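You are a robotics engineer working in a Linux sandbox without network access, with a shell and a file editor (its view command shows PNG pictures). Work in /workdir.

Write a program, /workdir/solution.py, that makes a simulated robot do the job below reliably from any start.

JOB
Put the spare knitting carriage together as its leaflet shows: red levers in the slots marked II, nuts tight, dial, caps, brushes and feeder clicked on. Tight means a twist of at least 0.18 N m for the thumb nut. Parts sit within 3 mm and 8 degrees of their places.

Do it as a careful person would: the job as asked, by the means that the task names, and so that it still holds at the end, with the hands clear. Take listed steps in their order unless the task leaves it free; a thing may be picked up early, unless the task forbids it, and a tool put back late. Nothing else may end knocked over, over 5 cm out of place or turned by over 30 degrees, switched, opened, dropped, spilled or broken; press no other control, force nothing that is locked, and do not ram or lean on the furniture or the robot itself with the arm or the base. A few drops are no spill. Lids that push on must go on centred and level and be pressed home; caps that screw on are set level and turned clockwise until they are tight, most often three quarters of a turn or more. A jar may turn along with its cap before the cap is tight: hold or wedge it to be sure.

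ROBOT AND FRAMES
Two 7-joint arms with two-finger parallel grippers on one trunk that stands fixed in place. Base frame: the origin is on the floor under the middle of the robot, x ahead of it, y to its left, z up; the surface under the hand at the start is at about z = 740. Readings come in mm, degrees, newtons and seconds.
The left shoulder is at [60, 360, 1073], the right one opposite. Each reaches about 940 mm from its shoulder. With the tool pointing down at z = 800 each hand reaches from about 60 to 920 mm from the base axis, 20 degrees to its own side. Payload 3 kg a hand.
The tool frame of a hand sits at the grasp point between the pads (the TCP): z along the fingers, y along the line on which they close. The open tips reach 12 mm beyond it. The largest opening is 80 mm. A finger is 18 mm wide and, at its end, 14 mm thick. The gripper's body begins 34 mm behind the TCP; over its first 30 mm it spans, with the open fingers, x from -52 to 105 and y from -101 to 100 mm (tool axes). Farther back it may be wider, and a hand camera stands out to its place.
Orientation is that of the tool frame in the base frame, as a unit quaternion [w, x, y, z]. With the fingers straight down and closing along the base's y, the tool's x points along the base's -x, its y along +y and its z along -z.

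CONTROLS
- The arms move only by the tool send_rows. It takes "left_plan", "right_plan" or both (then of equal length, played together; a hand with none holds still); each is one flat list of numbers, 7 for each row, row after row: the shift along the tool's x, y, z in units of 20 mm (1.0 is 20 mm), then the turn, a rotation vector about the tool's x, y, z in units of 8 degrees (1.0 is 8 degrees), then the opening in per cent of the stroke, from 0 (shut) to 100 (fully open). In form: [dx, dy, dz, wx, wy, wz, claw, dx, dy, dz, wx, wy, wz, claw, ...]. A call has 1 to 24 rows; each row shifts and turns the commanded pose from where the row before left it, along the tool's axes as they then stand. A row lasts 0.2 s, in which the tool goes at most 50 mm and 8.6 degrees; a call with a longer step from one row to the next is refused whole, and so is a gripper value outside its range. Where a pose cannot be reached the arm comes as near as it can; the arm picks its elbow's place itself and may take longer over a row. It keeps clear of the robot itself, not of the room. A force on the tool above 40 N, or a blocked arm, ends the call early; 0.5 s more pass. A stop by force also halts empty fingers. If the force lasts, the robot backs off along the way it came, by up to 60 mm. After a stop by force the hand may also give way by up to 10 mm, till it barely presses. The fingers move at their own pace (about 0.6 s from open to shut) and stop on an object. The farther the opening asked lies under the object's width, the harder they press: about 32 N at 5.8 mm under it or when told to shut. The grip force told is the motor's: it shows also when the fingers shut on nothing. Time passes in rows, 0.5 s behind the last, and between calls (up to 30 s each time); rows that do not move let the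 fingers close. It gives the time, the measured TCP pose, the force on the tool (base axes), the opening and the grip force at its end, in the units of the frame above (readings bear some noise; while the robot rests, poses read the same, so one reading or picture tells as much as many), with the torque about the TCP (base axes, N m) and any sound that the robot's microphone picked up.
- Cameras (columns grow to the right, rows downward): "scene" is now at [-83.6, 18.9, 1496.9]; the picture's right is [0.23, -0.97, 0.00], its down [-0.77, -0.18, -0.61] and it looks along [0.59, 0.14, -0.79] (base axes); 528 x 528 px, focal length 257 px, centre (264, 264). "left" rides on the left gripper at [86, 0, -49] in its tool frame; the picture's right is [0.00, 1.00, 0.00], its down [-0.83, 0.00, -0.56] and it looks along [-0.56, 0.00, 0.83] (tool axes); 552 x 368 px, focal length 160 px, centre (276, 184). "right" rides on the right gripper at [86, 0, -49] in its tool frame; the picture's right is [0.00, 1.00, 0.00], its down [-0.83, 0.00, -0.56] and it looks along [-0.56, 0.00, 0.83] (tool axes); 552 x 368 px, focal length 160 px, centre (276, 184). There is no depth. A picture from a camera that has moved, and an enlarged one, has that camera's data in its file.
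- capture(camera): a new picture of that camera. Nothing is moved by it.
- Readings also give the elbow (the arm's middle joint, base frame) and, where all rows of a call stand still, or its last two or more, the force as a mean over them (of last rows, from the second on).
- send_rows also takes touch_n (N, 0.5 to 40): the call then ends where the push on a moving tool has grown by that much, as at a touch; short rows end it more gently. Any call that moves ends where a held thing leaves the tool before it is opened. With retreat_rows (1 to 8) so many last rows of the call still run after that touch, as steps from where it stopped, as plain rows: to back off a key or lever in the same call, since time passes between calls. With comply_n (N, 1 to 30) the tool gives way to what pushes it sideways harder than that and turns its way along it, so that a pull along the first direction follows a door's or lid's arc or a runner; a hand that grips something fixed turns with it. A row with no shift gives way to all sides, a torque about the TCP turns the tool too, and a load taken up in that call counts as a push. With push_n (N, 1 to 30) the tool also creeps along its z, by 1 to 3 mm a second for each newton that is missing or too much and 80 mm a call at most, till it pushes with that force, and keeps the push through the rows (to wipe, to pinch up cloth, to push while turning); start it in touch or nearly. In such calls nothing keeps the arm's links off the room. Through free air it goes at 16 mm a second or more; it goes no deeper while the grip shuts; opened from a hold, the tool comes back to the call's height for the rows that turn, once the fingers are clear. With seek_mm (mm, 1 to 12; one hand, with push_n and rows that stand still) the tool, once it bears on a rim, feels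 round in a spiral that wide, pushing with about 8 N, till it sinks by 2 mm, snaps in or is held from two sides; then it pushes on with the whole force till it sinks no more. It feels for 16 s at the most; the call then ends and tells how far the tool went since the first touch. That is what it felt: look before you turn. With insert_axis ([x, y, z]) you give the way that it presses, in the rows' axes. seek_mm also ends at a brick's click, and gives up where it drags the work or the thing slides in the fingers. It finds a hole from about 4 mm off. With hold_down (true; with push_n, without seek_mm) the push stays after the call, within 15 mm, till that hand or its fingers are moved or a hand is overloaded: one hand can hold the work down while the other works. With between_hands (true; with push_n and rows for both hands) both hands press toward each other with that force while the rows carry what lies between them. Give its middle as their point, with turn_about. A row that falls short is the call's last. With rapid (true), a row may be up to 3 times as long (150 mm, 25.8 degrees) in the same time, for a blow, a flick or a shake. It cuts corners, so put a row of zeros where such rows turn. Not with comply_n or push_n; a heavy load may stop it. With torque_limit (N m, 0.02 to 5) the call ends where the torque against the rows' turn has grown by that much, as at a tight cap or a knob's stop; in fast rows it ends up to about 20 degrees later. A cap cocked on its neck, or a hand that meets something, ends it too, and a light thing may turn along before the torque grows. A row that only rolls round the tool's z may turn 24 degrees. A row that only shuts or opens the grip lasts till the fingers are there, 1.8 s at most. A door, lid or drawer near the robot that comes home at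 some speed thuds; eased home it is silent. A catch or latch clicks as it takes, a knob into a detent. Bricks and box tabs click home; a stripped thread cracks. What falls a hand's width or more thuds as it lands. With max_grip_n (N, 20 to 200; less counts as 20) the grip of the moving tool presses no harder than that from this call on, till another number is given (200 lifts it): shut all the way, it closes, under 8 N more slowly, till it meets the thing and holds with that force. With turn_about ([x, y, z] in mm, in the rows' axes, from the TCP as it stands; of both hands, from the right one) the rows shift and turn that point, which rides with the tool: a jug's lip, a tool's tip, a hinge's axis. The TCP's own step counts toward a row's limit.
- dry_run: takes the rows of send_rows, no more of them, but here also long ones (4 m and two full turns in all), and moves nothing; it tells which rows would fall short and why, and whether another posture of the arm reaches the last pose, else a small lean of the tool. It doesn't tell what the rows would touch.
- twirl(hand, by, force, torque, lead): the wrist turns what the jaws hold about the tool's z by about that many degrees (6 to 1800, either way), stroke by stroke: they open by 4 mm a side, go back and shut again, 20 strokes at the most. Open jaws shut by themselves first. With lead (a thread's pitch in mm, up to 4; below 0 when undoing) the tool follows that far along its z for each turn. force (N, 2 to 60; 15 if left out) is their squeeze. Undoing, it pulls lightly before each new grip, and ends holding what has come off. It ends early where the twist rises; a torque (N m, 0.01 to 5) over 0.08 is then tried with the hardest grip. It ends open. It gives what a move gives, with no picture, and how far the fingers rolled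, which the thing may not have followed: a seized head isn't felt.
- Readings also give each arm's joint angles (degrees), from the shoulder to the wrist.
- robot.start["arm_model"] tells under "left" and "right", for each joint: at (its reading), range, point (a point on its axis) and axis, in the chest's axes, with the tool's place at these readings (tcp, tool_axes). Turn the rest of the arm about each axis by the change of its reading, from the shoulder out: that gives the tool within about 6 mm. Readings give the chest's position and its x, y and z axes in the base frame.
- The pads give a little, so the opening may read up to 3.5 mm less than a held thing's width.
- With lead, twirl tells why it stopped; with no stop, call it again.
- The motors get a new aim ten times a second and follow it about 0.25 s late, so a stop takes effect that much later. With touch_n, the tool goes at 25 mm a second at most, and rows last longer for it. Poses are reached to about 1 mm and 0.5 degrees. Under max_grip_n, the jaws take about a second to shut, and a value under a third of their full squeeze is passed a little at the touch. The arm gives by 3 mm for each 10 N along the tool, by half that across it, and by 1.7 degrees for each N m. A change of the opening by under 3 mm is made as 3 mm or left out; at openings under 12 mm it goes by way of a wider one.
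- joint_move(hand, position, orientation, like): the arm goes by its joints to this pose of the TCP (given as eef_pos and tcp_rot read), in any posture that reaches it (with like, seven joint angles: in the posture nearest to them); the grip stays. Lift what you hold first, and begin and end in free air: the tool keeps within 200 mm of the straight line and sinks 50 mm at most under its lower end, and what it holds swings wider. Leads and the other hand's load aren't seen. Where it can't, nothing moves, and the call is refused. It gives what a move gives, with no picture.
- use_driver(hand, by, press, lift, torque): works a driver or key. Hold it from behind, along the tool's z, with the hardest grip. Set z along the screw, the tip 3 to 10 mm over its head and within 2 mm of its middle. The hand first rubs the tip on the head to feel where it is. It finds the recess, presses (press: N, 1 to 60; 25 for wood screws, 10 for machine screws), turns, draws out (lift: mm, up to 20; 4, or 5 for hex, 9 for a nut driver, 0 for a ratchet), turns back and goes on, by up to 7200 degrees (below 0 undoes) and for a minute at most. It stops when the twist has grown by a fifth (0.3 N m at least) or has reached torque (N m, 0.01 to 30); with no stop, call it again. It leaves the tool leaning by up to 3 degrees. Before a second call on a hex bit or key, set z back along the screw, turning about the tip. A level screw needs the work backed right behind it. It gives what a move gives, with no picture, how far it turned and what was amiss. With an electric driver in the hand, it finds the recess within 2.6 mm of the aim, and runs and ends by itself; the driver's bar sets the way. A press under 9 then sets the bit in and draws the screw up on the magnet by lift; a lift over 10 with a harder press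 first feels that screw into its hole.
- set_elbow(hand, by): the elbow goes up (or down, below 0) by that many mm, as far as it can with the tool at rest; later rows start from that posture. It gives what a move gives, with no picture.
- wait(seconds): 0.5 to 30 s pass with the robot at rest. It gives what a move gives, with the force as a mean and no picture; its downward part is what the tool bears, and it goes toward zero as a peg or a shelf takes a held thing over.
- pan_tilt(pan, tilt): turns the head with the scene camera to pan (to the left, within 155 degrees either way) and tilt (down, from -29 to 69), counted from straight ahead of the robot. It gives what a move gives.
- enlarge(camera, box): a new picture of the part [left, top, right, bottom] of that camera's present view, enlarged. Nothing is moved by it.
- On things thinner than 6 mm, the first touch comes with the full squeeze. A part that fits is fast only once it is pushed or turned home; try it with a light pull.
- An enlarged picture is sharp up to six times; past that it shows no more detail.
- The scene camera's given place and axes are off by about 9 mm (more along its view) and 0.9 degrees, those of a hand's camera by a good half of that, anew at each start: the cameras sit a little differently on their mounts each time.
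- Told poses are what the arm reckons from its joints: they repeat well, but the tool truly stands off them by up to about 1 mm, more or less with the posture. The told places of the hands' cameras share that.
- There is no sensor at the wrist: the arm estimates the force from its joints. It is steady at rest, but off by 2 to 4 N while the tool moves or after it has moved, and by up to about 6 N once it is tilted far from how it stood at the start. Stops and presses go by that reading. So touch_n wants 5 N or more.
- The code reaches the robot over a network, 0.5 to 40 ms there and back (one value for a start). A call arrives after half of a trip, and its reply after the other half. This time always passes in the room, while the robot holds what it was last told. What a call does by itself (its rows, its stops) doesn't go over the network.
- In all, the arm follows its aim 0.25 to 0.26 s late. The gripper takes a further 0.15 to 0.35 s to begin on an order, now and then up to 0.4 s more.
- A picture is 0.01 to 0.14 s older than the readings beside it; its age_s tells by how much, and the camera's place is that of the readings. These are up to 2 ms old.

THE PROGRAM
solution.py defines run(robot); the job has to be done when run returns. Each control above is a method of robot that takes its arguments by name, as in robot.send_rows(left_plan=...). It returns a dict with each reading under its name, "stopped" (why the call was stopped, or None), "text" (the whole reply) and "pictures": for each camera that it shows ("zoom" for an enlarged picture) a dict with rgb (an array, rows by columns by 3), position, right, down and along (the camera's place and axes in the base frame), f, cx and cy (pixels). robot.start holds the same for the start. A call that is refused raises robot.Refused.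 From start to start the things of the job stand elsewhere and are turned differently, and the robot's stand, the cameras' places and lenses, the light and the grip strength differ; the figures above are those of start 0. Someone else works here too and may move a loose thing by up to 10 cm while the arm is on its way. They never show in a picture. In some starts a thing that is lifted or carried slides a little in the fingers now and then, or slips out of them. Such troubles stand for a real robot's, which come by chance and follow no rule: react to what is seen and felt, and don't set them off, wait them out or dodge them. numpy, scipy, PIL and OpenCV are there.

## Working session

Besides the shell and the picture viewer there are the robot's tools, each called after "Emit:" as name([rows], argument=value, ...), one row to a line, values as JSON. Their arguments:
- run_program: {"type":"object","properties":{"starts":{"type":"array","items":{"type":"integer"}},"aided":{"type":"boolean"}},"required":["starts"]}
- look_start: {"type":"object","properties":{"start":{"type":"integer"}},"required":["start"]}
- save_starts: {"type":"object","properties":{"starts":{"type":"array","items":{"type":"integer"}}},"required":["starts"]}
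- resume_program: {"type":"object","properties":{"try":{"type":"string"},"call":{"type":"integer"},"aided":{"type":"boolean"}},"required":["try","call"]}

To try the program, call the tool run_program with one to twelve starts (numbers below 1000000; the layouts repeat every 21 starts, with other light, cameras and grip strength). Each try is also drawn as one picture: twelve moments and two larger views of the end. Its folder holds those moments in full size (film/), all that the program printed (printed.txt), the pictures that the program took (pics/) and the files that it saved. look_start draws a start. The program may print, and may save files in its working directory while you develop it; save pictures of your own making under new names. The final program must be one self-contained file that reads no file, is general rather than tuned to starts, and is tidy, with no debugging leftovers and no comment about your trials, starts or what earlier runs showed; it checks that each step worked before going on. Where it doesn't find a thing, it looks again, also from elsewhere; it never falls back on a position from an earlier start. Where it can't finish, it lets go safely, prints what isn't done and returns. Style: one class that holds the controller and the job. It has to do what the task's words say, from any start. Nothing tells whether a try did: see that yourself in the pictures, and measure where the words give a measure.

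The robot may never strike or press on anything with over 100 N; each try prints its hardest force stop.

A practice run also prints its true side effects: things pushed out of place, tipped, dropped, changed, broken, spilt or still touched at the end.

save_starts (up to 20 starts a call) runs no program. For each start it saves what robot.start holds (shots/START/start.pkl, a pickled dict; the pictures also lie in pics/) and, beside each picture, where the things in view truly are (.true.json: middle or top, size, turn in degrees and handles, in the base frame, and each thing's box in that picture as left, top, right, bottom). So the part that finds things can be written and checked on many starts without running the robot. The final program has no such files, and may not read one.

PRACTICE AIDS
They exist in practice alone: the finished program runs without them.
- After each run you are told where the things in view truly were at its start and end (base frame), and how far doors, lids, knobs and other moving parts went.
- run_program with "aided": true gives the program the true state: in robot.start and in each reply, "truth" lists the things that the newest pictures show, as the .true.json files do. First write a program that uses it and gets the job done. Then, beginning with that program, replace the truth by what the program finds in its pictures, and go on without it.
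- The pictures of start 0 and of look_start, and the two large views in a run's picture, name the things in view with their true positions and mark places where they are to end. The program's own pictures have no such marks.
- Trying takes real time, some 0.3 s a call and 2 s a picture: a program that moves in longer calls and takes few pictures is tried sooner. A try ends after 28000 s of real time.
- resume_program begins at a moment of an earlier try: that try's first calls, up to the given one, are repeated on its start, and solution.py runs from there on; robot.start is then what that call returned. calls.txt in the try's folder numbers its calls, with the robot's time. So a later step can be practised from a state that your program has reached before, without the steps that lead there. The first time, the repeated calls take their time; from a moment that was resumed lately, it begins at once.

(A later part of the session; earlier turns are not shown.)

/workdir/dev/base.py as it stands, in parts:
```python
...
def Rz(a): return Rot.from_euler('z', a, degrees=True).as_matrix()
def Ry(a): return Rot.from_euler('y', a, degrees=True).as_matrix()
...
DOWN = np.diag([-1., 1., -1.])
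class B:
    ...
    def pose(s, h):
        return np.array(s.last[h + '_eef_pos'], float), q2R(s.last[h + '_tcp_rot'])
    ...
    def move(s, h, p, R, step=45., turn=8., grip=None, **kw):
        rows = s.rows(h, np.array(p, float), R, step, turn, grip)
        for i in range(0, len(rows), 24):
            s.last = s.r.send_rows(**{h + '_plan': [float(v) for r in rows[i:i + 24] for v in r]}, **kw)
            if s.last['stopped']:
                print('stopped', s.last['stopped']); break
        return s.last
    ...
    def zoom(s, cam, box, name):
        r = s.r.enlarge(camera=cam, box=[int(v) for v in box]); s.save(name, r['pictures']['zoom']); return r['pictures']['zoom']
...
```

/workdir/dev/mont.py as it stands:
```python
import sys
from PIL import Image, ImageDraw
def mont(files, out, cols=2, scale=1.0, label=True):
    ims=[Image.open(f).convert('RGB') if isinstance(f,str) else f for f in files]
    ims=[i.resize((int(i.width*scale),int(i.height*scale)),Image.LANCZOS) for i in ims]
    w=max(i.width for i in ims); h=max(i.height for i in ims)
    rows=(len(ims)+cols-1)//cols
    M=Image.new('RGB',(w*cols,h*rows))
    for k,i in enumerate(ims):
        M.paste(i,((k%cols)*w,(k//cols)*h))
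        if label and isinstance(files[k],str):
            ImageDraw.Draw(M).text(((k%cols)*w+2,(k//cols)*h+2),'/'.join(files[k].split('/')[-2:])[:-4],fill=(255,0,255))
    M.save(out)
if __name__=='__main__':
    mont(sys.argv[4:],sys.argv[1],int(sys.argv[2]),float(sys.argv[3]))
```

View /tmp/m.png

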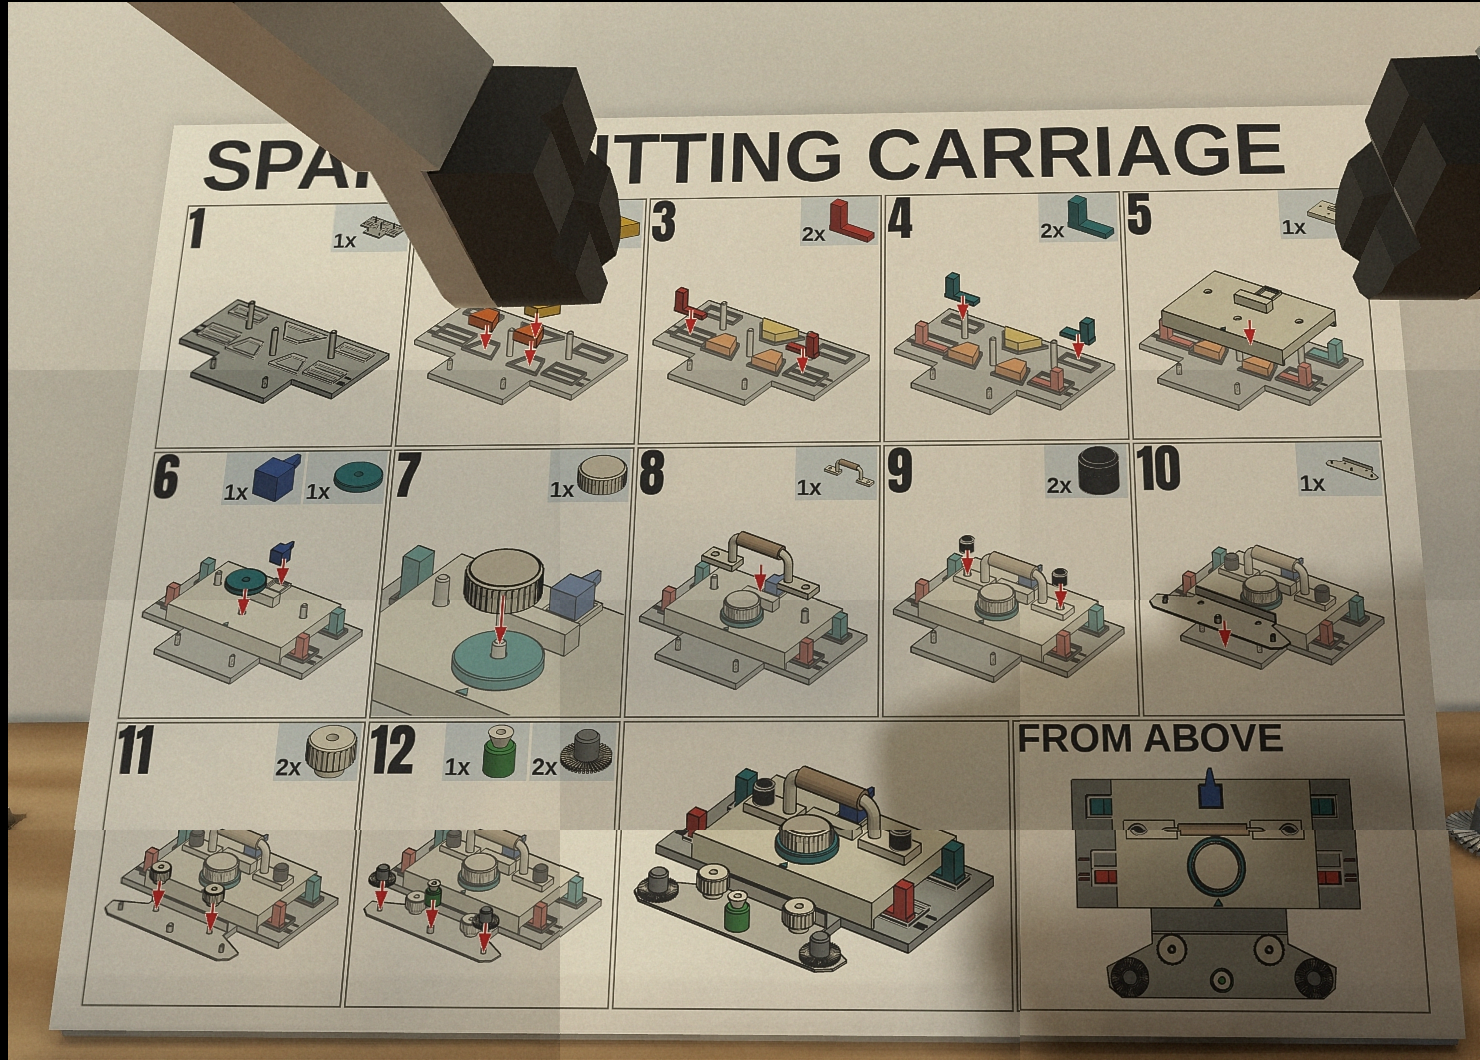

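View /workdir/runs/004_start0/top_z.png

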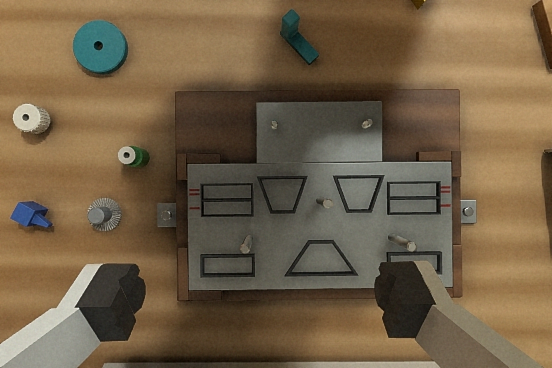

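```bash
cd /workdir; python3 - <<'EOF'
import json,collections,pickle
D=collections.defaultdict(list)
for s in range(20):
    t=json.load(open(f'shots/{s}/pics/000_scene.true.json'))['things']
    for x in t: D[x['name']].append((s,x))
    d=pickle.load(open(f'shots/{s}/start.pkl','rb'))
    print(s,len(t),d['left_eef_pos'],d['right_eef_pos'],d['head pan, tilt'],d['chest position'],[ (round(v['f'],1)) for v in d['pictures'].values()], d['pictures']['scene']['position'], t[0]['foot_top_z'][0])
import numpy as np
for n,v in D.items():
    c=np.array([x['centre'] for s,x in v])
    print(n,len(v),set(tuple(x['size']) for s,x in v),c.min(0),c.max(0),set(x['tilt'] for s,x in v), set(k for s,x in v for k in x)-{'name','centre','size','yaw','tilt','foot_top_z','box'})
for n in ('carriage cover','loose carriage handle','sinker plate'):
    print(n,[(s,x['centre'],x['yaw'],x['tilt']) for s,x in D[n]])
EOF
python3 dev/mont.py /tmp/m.png 4 0.8 $(for i in 2 3 4 5 6 7 8 9 10 11 12 13; do echo shots/$i/pics/000_scene.png; done)
```

```text
0 16 [651.6, 247.7, 1021.3] [622.1, -239.8, 1017.5] [13.3, 52.4] [-0.0, 0.0, 1073.0] [257.1, 159.6, 159.6] [ -83.6   18.9 1496.9] 740.0
1 16 [628.8, 295.4, 1070.5] [553.5, -216.1, 1080.4] [2.7, 48.9] [0.0, -0.1, 1072.9] [209.7, 159.6, 159.6] [ -77.7    4.1 1502. ] 740.0
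2 16 [481.1, 63.8, 991.3] [430.8, -384.5, 1039.5] [4.1, 43.2] [0.2, -0.0, 1073.1] [210.6, 159.6, 159.6] [ -72.2    6.7 1510.8] 740.0
3 16 [576.5, 157.0, 1058.5] [601.2, -283.1, 1014.9] [10.9, 53.1] [-0.0, -0.0, 1073.0] [201.1, 159.6, 159.6] [ -83.7   15.5 1495.8] 740.0
4 16 [574.5, 125.4, 1040.0] [480.3, -219.2, 1003.8] [10.7, 48.3] [-0.2, -0.1, 1073.2] [258.2, 159.6, 159.6] [ -78.5   16.3 1502.9] 740.0
5 16 [406.1, 53.8, 1075.4] [511.0, -336.4, 1014.7] [11.2, 52.6] [-0.2, 0.0, 1073.1] [220.7, 159.6, 159.6] [ -83.3   16.  1496.6] 740.0
6 16 [546.2, 257.4, 1096.5] [588.8, -238.1, 1012.2] [13.5, 46.7] [-0.0, -0.1, 1072.9] [253.7, 159.6, 159.6] [ -77.8   20.7 1505.3] 740.0
7 16 [657.6, 181.4, 1075.6] [562.3, -351.3, 1084.3] [10.4, 49.5] [0.2, 0.1, 1073.0] [255.7, 159.6, 159.6] [ -79.7   15.5 1501. ] 740.0
8 16 [616.2, 232.6, 989.3] [484.0, -262.5, 991.7] [6.6, 47.9] [-0.1, 0.0, 1073.0] [256.7, 159.6, 159.6] [ -77.1   10.  1503.5] 740.0
9 16 [515.1, 155.2, 1021.9] [570.5, -296.8, 1008.1] [15.5, 52.1] [0.1, 0.2, 1073.0] [242.9, 159.6, 159.6] [ -84.1   22.1 1497.2] 740.0
10 16 [660.5, 39.7, 1065.7] [395.7, -371.3, 1081.9] [0.9, 49.9] [0.2, -0.1, 1072.8] [203.2, 159.6, 159.6] [-7.8700e+01  1.3000e+00  1.5004e+03] 740.0
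11 16 [526.4, 244.6, 995.7] [554.6, -317.1, 1023.3] [6.1, 39.7] [-0.2, 0.1, 1073.1] [223.7, 159.6, 159.6] [ -69.5   10.2 1516.5] 740.0
12 16 [655.4, 219.5, 1071.7] [493.5, -213.6, 1062.2] [7.0, 50.7] [-0.0, 0.1, 1073.0] [208.0, 159.6, 159.6] [ -80.2   10.3 1499.3] 740.0
13 16 [495.2, 202.6, 1036.0] [571.0, -279.9, 1031.0] [5.6, 42.0] [-0.0, -0.1, 1072.8] [201.6, 159.6, 159.6] [ -71.3    9.2 1512.9] 740.0
14 16 [538.3, 257.2, 1056.5] [483.4, -196.3, 1011.5] [2.6, 54.6] [-0.1, 0.1, 1072.8] [232.4, 159.6, 159.6] [ -84.2    3.7 1493.7] 740.0
15 16 [648.1, 184.8, 1052.6] [454.3, -306.9, 1081.2] [7.5, 50.2] [0.3, 0.1, 1073.0] [201.9, 159.6, 159.6] [ -78.    11.4 1497.9] 740.0
16 16 [582.5, 282.9, 1052.7] [594.8, -146.7, 1046.6] [13.0, 54.2] [0.1, -0.0, 1072.8] [198.1, 159.6, 159.6] [ -85.6   18.1 1494.2] 740.0
17 16 [634.7, 292.6, 1071.4] [650.5, -228.0, 1000.6] [11.2, 50.0] [0.2, 0.1, 1073.0] [206.8, 159.6, 159.6] [ -80.4   16.5 1500.4] 740.0
18 16 [631.6, 271.5, 1018.0] [529.2, -213.0, 1061.8] [8.2, 49.0] [0.1, 0.2, 1073.1] [250.3, 159.6, 159.6] [ -78.6   12.4 1501.9] 740.0
19 16 [646.2, 206.2, 1032.3] [558.6, -270.7, 1058.5] [-6.1, 48.4] [0.0, 0.1, 1073.1] [215.9, 159.6, 159.6] [ -73.4   -9.6 1498.1] 740.0
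raising cam 20 {(56.0, 26.0, 15.0)} [ 354. -220.  747.] [767. 320. 747.] {0} set()
stitch cam 40 {(38.0, 28.0, 15.0)} [ 343. -386.  747.] [881. 122. 747.] {0} set()
loose hold lever 40 {(44.0, 11.0, 32.0)} [ 334. -474.  756.] [922. 247. 756.] {0} set()
loose slip lever 40 {(44.0, 14.0, 32.0)} [ 298. -404.  756.] [912. 237. 756.] {0} set()
carriage cover 20 {(180.0, 120.0, 38.0)} [564. 347. 759.] [735. 632. 759.] {0} set()
dial ring 20 {(52.0, 49.0, 8.0)} [ 332. -243.  744.] [905. 145. 744.] {0} set()
loose carriage handle 20 {(160.0, 24.0, 52.0)} [748. 427. 766.] [930. 644. 766.] {0} set()
counter tripper 20 {(18.0, 34.0, 18.0)} [ 333. -338.  749.] [804. 123. 749.] {0} set()
sinker plate 20 {(202.0, 56.0, 14.0)} [345. 217. 747.] [474. 533. 758.] {0, 1, 2, 5, 6, 9, 11, 12} set()
numbered dial 20 {(44.0, 44.0, 17.0)} [ 296. -421.  748.] [919.  68. 748.] {0} set()
handle cap 40 {(18.0, 18.0, 16.0)} [ 322. -384.  748.] [880. 175. 748.] {0} set()
thumb nut 20 {(26.0, 25.0, 20.0)} [ 386. -284.  750.] [901. 327. 750.] {0} set()
carriage cover [(0, [640.0, 480.0, 759.0], 96.0, 0), (1, [679.0, 599.0, 759.0], 93.0, 0), (2, [679.0, 444.0, 759.0], -86.0, 0), (3, [675.0, 540.0, 759.0], 85.0, 0), (4, [687.0, 481.0, 759.0], -107.0, 0), (5, [564.0, 545.0, 759.0], -105.0, 0), (6, [682.0, 557.0, 759.0], -72.0, 0), (7, [615.0, 491.0, 759.0], -95.0, 0), (8, [621.0, 432.0, 759.0], -70.0, 0), (9, [665.0, 611.0, 759.0], 78.0, 0), (10, [676.0, 347.0, 759.0], 74.0, 0), (11, [665.0, 463.0, 759.0], -86.0, 0), (12, [627.0, 448.0, 759.0], -82.0, 0), (13, [717.0, 632.0, 759.0], 105.0, 0), (14, [659.0, 457.0, 759.0], -88.0, 0), (15, [688.0, 453.0, 759.0], -90.0, 0), (16, [608.0, 557.0, 759.0], -59.0, 0), (17, [623.0, 537.0, 759.0], 95.0, 0), (18, [679.0, 468.0, 759.0], -89.0, 0), (19, [735.0, 493.0, 759.0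], -83.0, 0)]
loose carriage handle [(0, [836.0, 477.0, 766.0], 4.0, 0), (1, [864.0, 553.0, 766.0], -164.0, 0), (2, [930.0, 427.0, 766.0], 136.0, 0), (3, [854.0, 479.0, 766.0], -8.0, 0), (4, [877.0, 497.0, 766.0], -107.0, 0), (5, [748.0, 481.0, 766.0], -104.0, 0), (6, [841.0, 644.0, 766.0], -65.0, 0), (7, [863.0, 521.0, 766.0], 82.0, 0), (8, [863.0, 492.0, 766.0], 90.0, 0), (9, [889.0, 590.0, 766.0], -116.0, 0), (10, [817.0, 468.0, 766.0], -81.0, 0), (11, [819.0, 439.0, 766.0], 83.0, 0), (12, [856.0, 479.0, 766.0], 4.0, 0), (13, [873.0, 592.0, 766.0], 91.0, 0), (14, [893.0, 518.0, 766.0], -160.0, 0), (15, [808.0, 526.0, 766.0], -76.0, 0), (16, [872.0, 593.0, 766.0], 34.0, 0), (17, [863.0, 625.0, 766.0], -155.0, 0), (18, [889.0, 500.0, 766.0], -159.0, 0), (19, [926.0, 454.0, 766.0], 169.0, 0)]
sinker plate [(0, [366.0, 454.0, 749.0], 149.0, 2), (1, [410.0, 385.0, 747.0], -102.0, 0), (2, [425.0, 323.0, 753.0], 27.0, 6), (3, [404.0, 445.0, 757.0], -58.0, 6), (4, [368.0, 350.0, 749.0], 90.0, 2), (5, [345.0, 272.0, 747.0], 40.0, 0), (6, [423.0, 369.0, 747.0], 75.0, 0), (7, [394.0, 459.0, 758.0], 76.0, 11), (8, [386.0, 339.0, 755.0], 29.0, 12), (9, [347.0, 428.0, 747.0], 166.0, 0), (10, [474.0, 217.0, 747.0], 101.0, 0), (11, [459.0, 383.0, 747.0], -59.0, 0), (12, [405.0, 384.0, 758.0], -25.0, 6), (13, [427.0, 359.0, 747.0], -100.0, 0), (14, [462.0, 386.0, 756.0], 175.0, 9), (15, [471.0, 336.0, 747.0], -72.0, 0), (16, [395.0, 533.0, 754.0], 119.0, 5), (17, [386.0, 429.0, 749.0], -169.0, 1), (18, [413.0, 360.0, 747.0], -122.0, 0), (19, [460.0, 244.0, 747.0], 14.0, 0)]
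```

View /tmp/m.png

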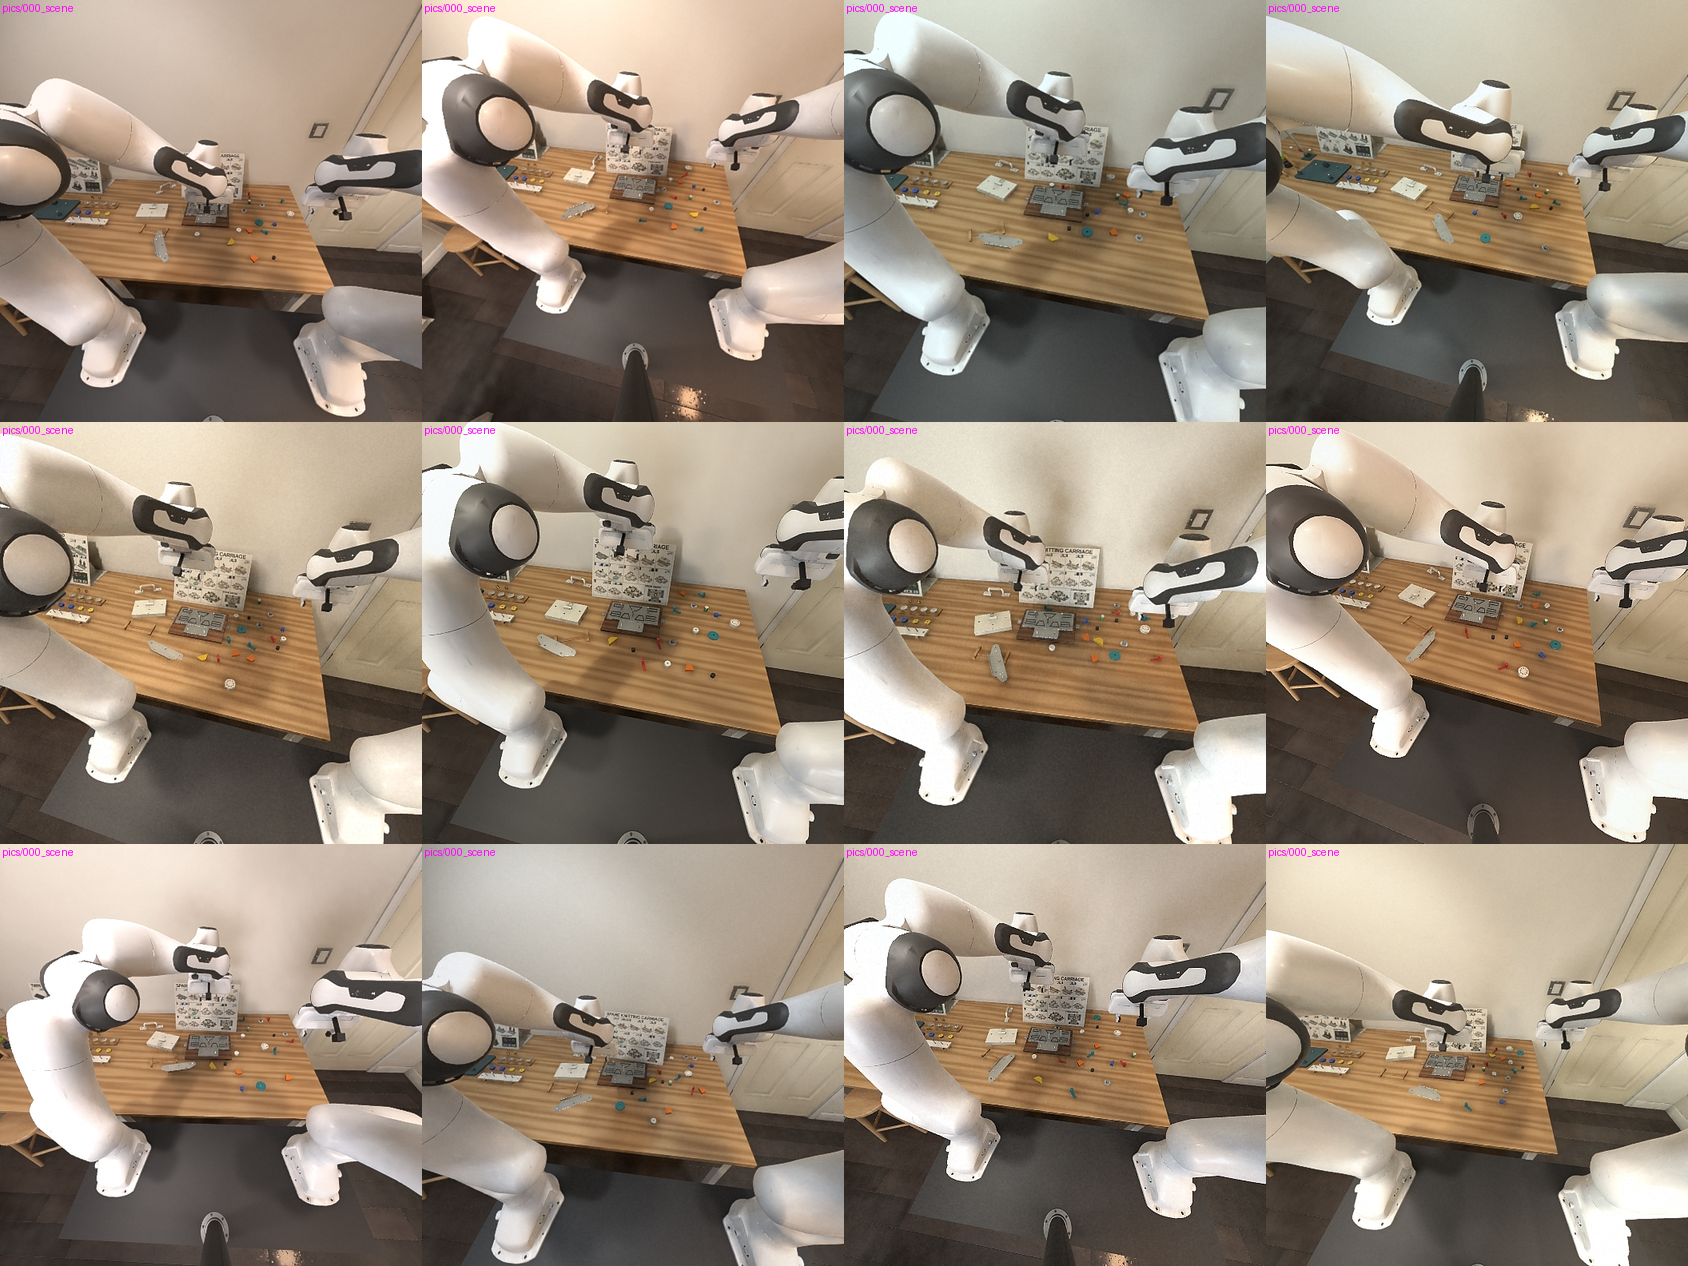

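```bash
cd /workdir; cat >> dev/base.py <<'EOF'
    def look(s, h, target, name, size=60., ):
        p, R = s.pose(h)
        C = p + R @ np.array([86., 0, -49]); a = R @ np.array([-0.565, 0, 0.825]); r = R[:, 1]; d = np.cross(a, r)
        v = np.array(target) - C
        u, w = 276 + 159.6 * (v @ r) / (v @ a), 184 + 159.6 * (v @ d) / (v @ a)
        hh = max(31, min(184, 159.6 * size / 2 / (v @ a))); hw = hh * 1.5
        u = np.clip(u, hw, 552 - hw); w = np.clip(w, hh, 368 - hh)
        z = s.zoom(h, [round(u - hw), round(w - hh), round(u + hw), round(w + hh)], name)
        j = json.load(open(name + '.json')); j['tcp'] = p.tolist(); j['R'] = R.tolist(); j['hand'] = h
        json.dump(j, open(name + '.json', 'w'))
    def view(s, h, target, yaw, back, height, name, size=60., tilt=0.):
        R = Rz(yaw) @ Ry(tilt) @ DOWN
        C = np.array([target[0], target[1], 740 + height]) + Rz(yaw) @ np.array([-back, 0, 0])
        p = C - R @ np.array([86., 0, -49])
        p0, R0 = s.pose(h)
        if np.linalg.norm((p - p0)[:2]) > 30 or True:
            zz = max(p[2], p0[2], 850)
            if p0[2] < zz - 3: s.move(h, [p0[0], p0[1], zz], R0)
            s.move(h, [p[0], p[1], zz], R)
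        s.move(h, p, R)
        s.last = s.r.wait(seconds=0.5)
        e = np.linalg.norm(s.pose(h)[0] - p)
        if e > 2: print(name, 'off by', e)
        s.look(h, target, name, size)
EOF
cat > dev/geo.py <<'EOF'
import numpy as np, json
def cam(fn):
    j=json.load(open(fn if fn.endswith('json') else fn+'.json'))
    return {k:(np.array(v) if isinstance(v,list) else v) for k,v in j.items()}
def ray(c,u,v):
    return c['along']+c['right']*(u-c['cx'])/c['f']+c['down']*(v-c['cy'])/c['f']
def plane(c,u,v,z):
    d=ray(c,u,v); return c['position']+d*(z-c['position'][2])/d[2]
def proj(c,P):
    v=np.asarray(P)-c['position']; return np.stack([c['cx']+c['f']*(v@c['right'])/(v@c['along']),c['cy']+c['f']*(v@c['down'])/(v@c['along'])],-1)
EOF
python3 - <<'EOF'
import sys; sys.path.insert(0,'dev')
from geo import *
c=cam('runs/003_start0/a_r')
for n,u,v in [('brush1',158,160),('brush2',232,12),('feeder',117,192),('nut2',220,238),('ring',143,293),('dial',404,66)]: print(n,plane(c,u,v,748).round())
c=cam('runs/003_start0/a_base')
for n,u,v,z in [('post',270,236,760),('leafL',60,62,740),('leafR',528,133,740)]: print(n,plane(c,u,v,z).round())
EOF
```

```text
brush1 [653. -52. 748.]
brush2 [ 897. -111.  748.]
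feeder [602. -18. 748.]
nut2 [ 568. -116.  748.]
ring [489. -54. 748.]
dial [ 849. -293.  748.]
post [643. 161. 760.]
leafL [812. 366. 740.]
leafR [813.  -0. 740.]
```

```bash
cd /workdir; cat > dev/e3.py <<'EOF'
def run(robot):
    b = B(robot)
    b.move('right', [450, -520, 1100], DOWN)
    T = [640, 148, 765]
    k = 0
    for yaw, back, height, size in [(0, 0, 260, 220), (0, 90, 200, 200), (-60, 60, 230, 240), (60, 60, 230, 240), (0, 170, 160, 150), (-90, 130, 190, 240), (80, 130, 190, 240)]:
        b.view('left', T, yaw, back, height, 'base%d' % k, size); k += 1
    k = 0
    for dx, dy in [(0, -70), (0, 0), (0, 70), (60, -70), (60, 0), (60, 70), (-70, 0)]:
        b.view('left', [T[0] + dx, T[1] + dy, 765], 0, 0, 170, 'bz%d' % k, 80); k += 1
    for name, T, size, yaws in [('cover', [640, 480, 765], 170, (0, -90, -180)), ('handle', [836, 477, 765], 150, (-86, 4, -40)), ('sinker', [366, 454, 748], 170, (59, -121, -31)),
                          ('rcam', [416, 254, 747], 60, (68, -112, -22)), ('hold', [385, 178, 755], 60, (18, -72, -162)), ('slip', [481, 133, 755], 60, (-47, 43, -137)), ('nut', [393, 86, 750], 40, (0, -90))]:
        b.view('left', T, yaws[0], 0, 100 + size * .6, name + '_t', size)
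        for k, yaw in enumerate(yaws):
            b.view('left', T, yaw, 110 + size * .2, 100 + size * .3, name + '_%d' % k, size)
    b.move('left', [400, 300, 950], DOWN)
    b.move('left', [450, 560, 1100], DOWN)
    for name, T, size, yaws in [('scam', [681, -240, 747], 50, (56, -34, 146)), ('ring', [484, -67, 744], 60, (0, 90)), ('trip', [653, -128, 749], 50, (-28, 62)), ('dial', [840, -311, 748], 60, (0, 70)),
                          ('cap', [461, -233, 748], 40, (0, 90)), ('brush', [646, -67, 748], 50, (0, 90)), ('feeder', [596, -32, 752], 50, (0, 90))]:
        b.view('right', T, yaws[0], 0, 100 + size * .6, name + '_t', size)
        for k, yaw in enumerate(yaws):
            b.view('right', T, yaw, 110 + size * .2, 100 + size * .3, name + '_%d' % k, size)
EOF
cat dev/base.py dev/e3.py > solution.py
```

```text
(no output)
```

Emit:
run_program(starts=[0])

```text
start 0: the program ran to its end; ended at 330 s after 300 calls; force stops 0; side effects: none; picture: runs/005_start0/film.png
truly, at the start (base frame, mm): raising cam middle [416.0, 254.0, 747.0], turned -22.0 degrees; stitch cam middle [773.0, -198.0, 747.0], turned -87.0 degrees; stitch cam middle [681.0, -240.0, 747.0], turned 146.0 degrees; loose hold lever middle [385.0, 178.0, 756.0], turned 108.0 degrees; loose slip lever middle [481.0, 133.0, 756.0], turned -137.0 degrees; loose hold lever middle [584.0, -265.0, 756.0], turned -127.0 degrees; loose slip lever middle [345.0, -201.0, 756.0], turned 67.0 degrees; carriage cover middle [640.0, 480.0, 759.0], turned 96.0 degrees; dial ring middle [484.0, -67.0, 744.0], turned -177.0 degrees; loose carriage handle middle [836.0, 477.0, 766.0], turned 4.0 degrees; counter tripper middle [653.0, -128.0, 749.0], turned -28.0 degrees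; sinker plate middle [366.0, 454.0, 749.0], turned 149.0 degrees; numbered dial middle [840.0, -311.0, 748.0], turned 138.0 degrees; handle cap middle [393.0, -94.0, 748.0], turned 140.0 degrees; handle cap middle [461.0, -233.0, 748.0], turned -3.0 degrees; thumb nut middle [393.0, 86.0, 750.0], turned 41.0 degrees
truly, at the end (base frame, mm): raising cam middle [416.0, 254.0, 747.0], turned -22.0 degrees; stitch cam middle [773.0, -198.0, 747.0], turned -87.0 degrees; stitch cam middle [681.0, -240.0, 747.0], turned 146.0 degrees; loose hold lever middle [385.0, 178.0, 756.0], turned 108.0 degrees; loose slip lever middle [481.0, 133.0, 756.0], turned -137.0 degrees; loose hold lever middle [584.0, -265.0, 756.0], turned -127.0 degrees; loose slip lever middle [345.0, -201.0, 756.0], turned 67.0 degrees; carriage cover middle [640.0, 480.0, 759.0], turned 96.0 degrees; dial ring middle [484.0, -67.0, 744.0], turned -177.0 degrees; loose carriage handle middle [836.0, 477.0, 766.0], turned 4.0 degrees; counter tripper middle [653.0, -128.0, 749.0], turned -28.0 degrees; sinker plate middle [366.0, 454.0, 749.0], turned 149.0 degrees; numbered dial middle [840.0, -311.0, 748.0], turned 138.0 degrees; handle cap middle [393.0, -94.0, 748.0], turned 140.0 degrees; handle cap middle [461.0, -233.0, 748.0], turned -3.0 degrees; thumb nut middle [393.0, 86.0, 750.0], turned 41.0 degrees
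sinker_0 off by 8.327255737029235
dial_t off by 73.95748778859384
```

```bash
cd /workdir; R=runs/005_start0; python3 dev/mont.py /tmp/m.png 3 1 $R/base{0,1,2,3,4,5}.png $R/bz{0,1,2,3,4,6}.png;  python3 dev/mont.py /tmp/m2.png 3 1 $R/cover_{t,0,1}.png $R/cover_2.png $R/handle_{t,0,1,2}.png $R/sinker_{t,0,1,2}.png
```

```text
(no output)
```

View /tmp/m.png

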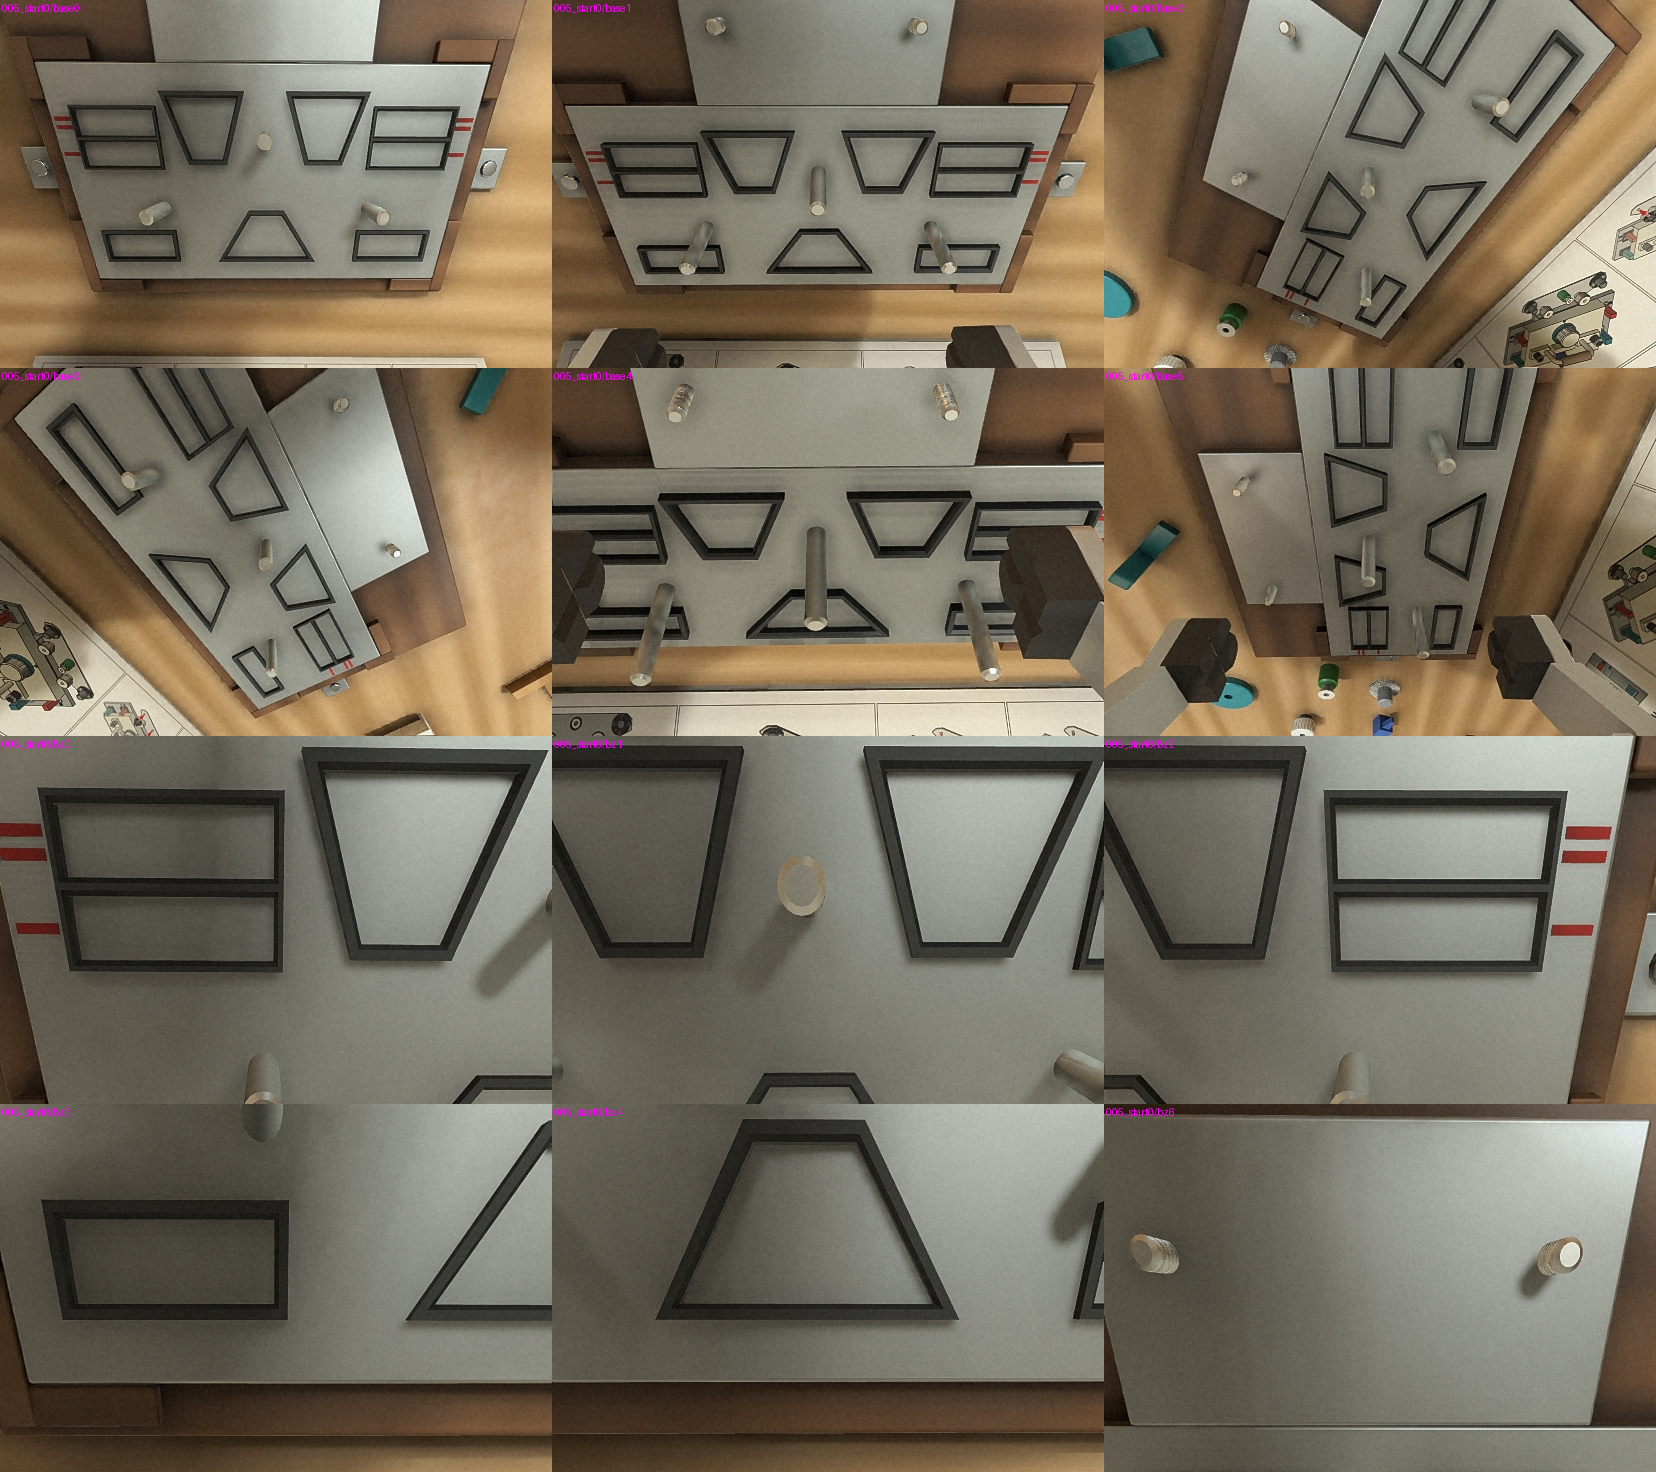

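View /tmp/m2.png

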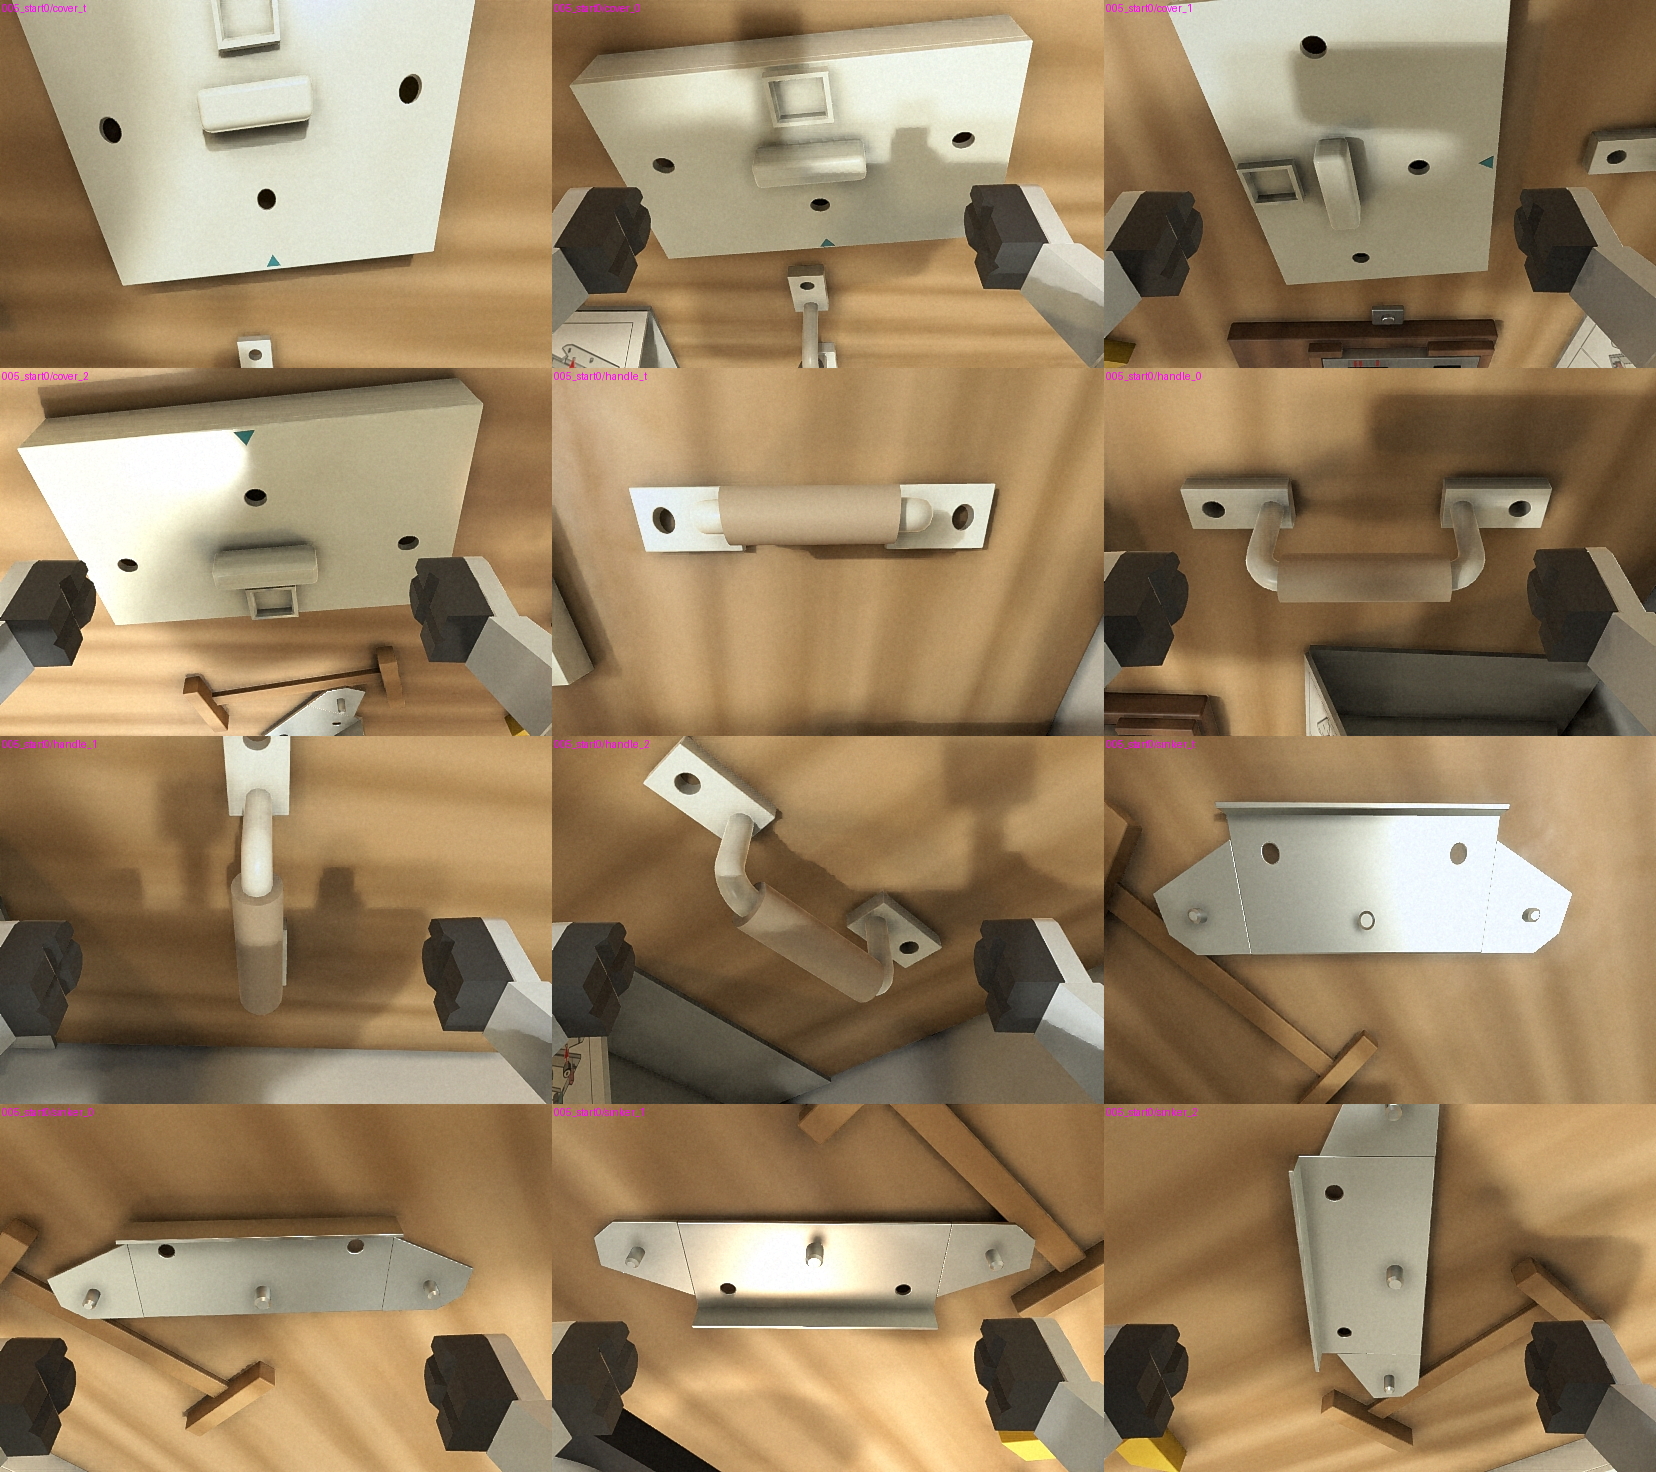

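```bash
cd /workdir; R=runs/005_start0; python3 - <<'EOF'
import sys; sys.path.insert(0,'dev')
from mont import mont
from PIL import Image
R='runs/005_start0/'
L=[f'{n}_{k}' for n in ('rcam','hold','slip','scam') for k in 't012']+[f'{n}_{k}' for n in ('nut','ring','trip','dial','cap','brush','feeder') for k in 't01']
ims=[Image.open(R+l+'.png').crop((116,24,436,344)) if l[:4] not in ('rcam','hold','slip') else Image.open(R+l+'.png').crop((92,0,460,368)).resize((320,320)) for l in L]
mont(ims[:16],'/tmp/m.png',4); mont(ims[16:],'/tmp/m2.png',6,0.85)
EOF
```

```text
(no output)
```

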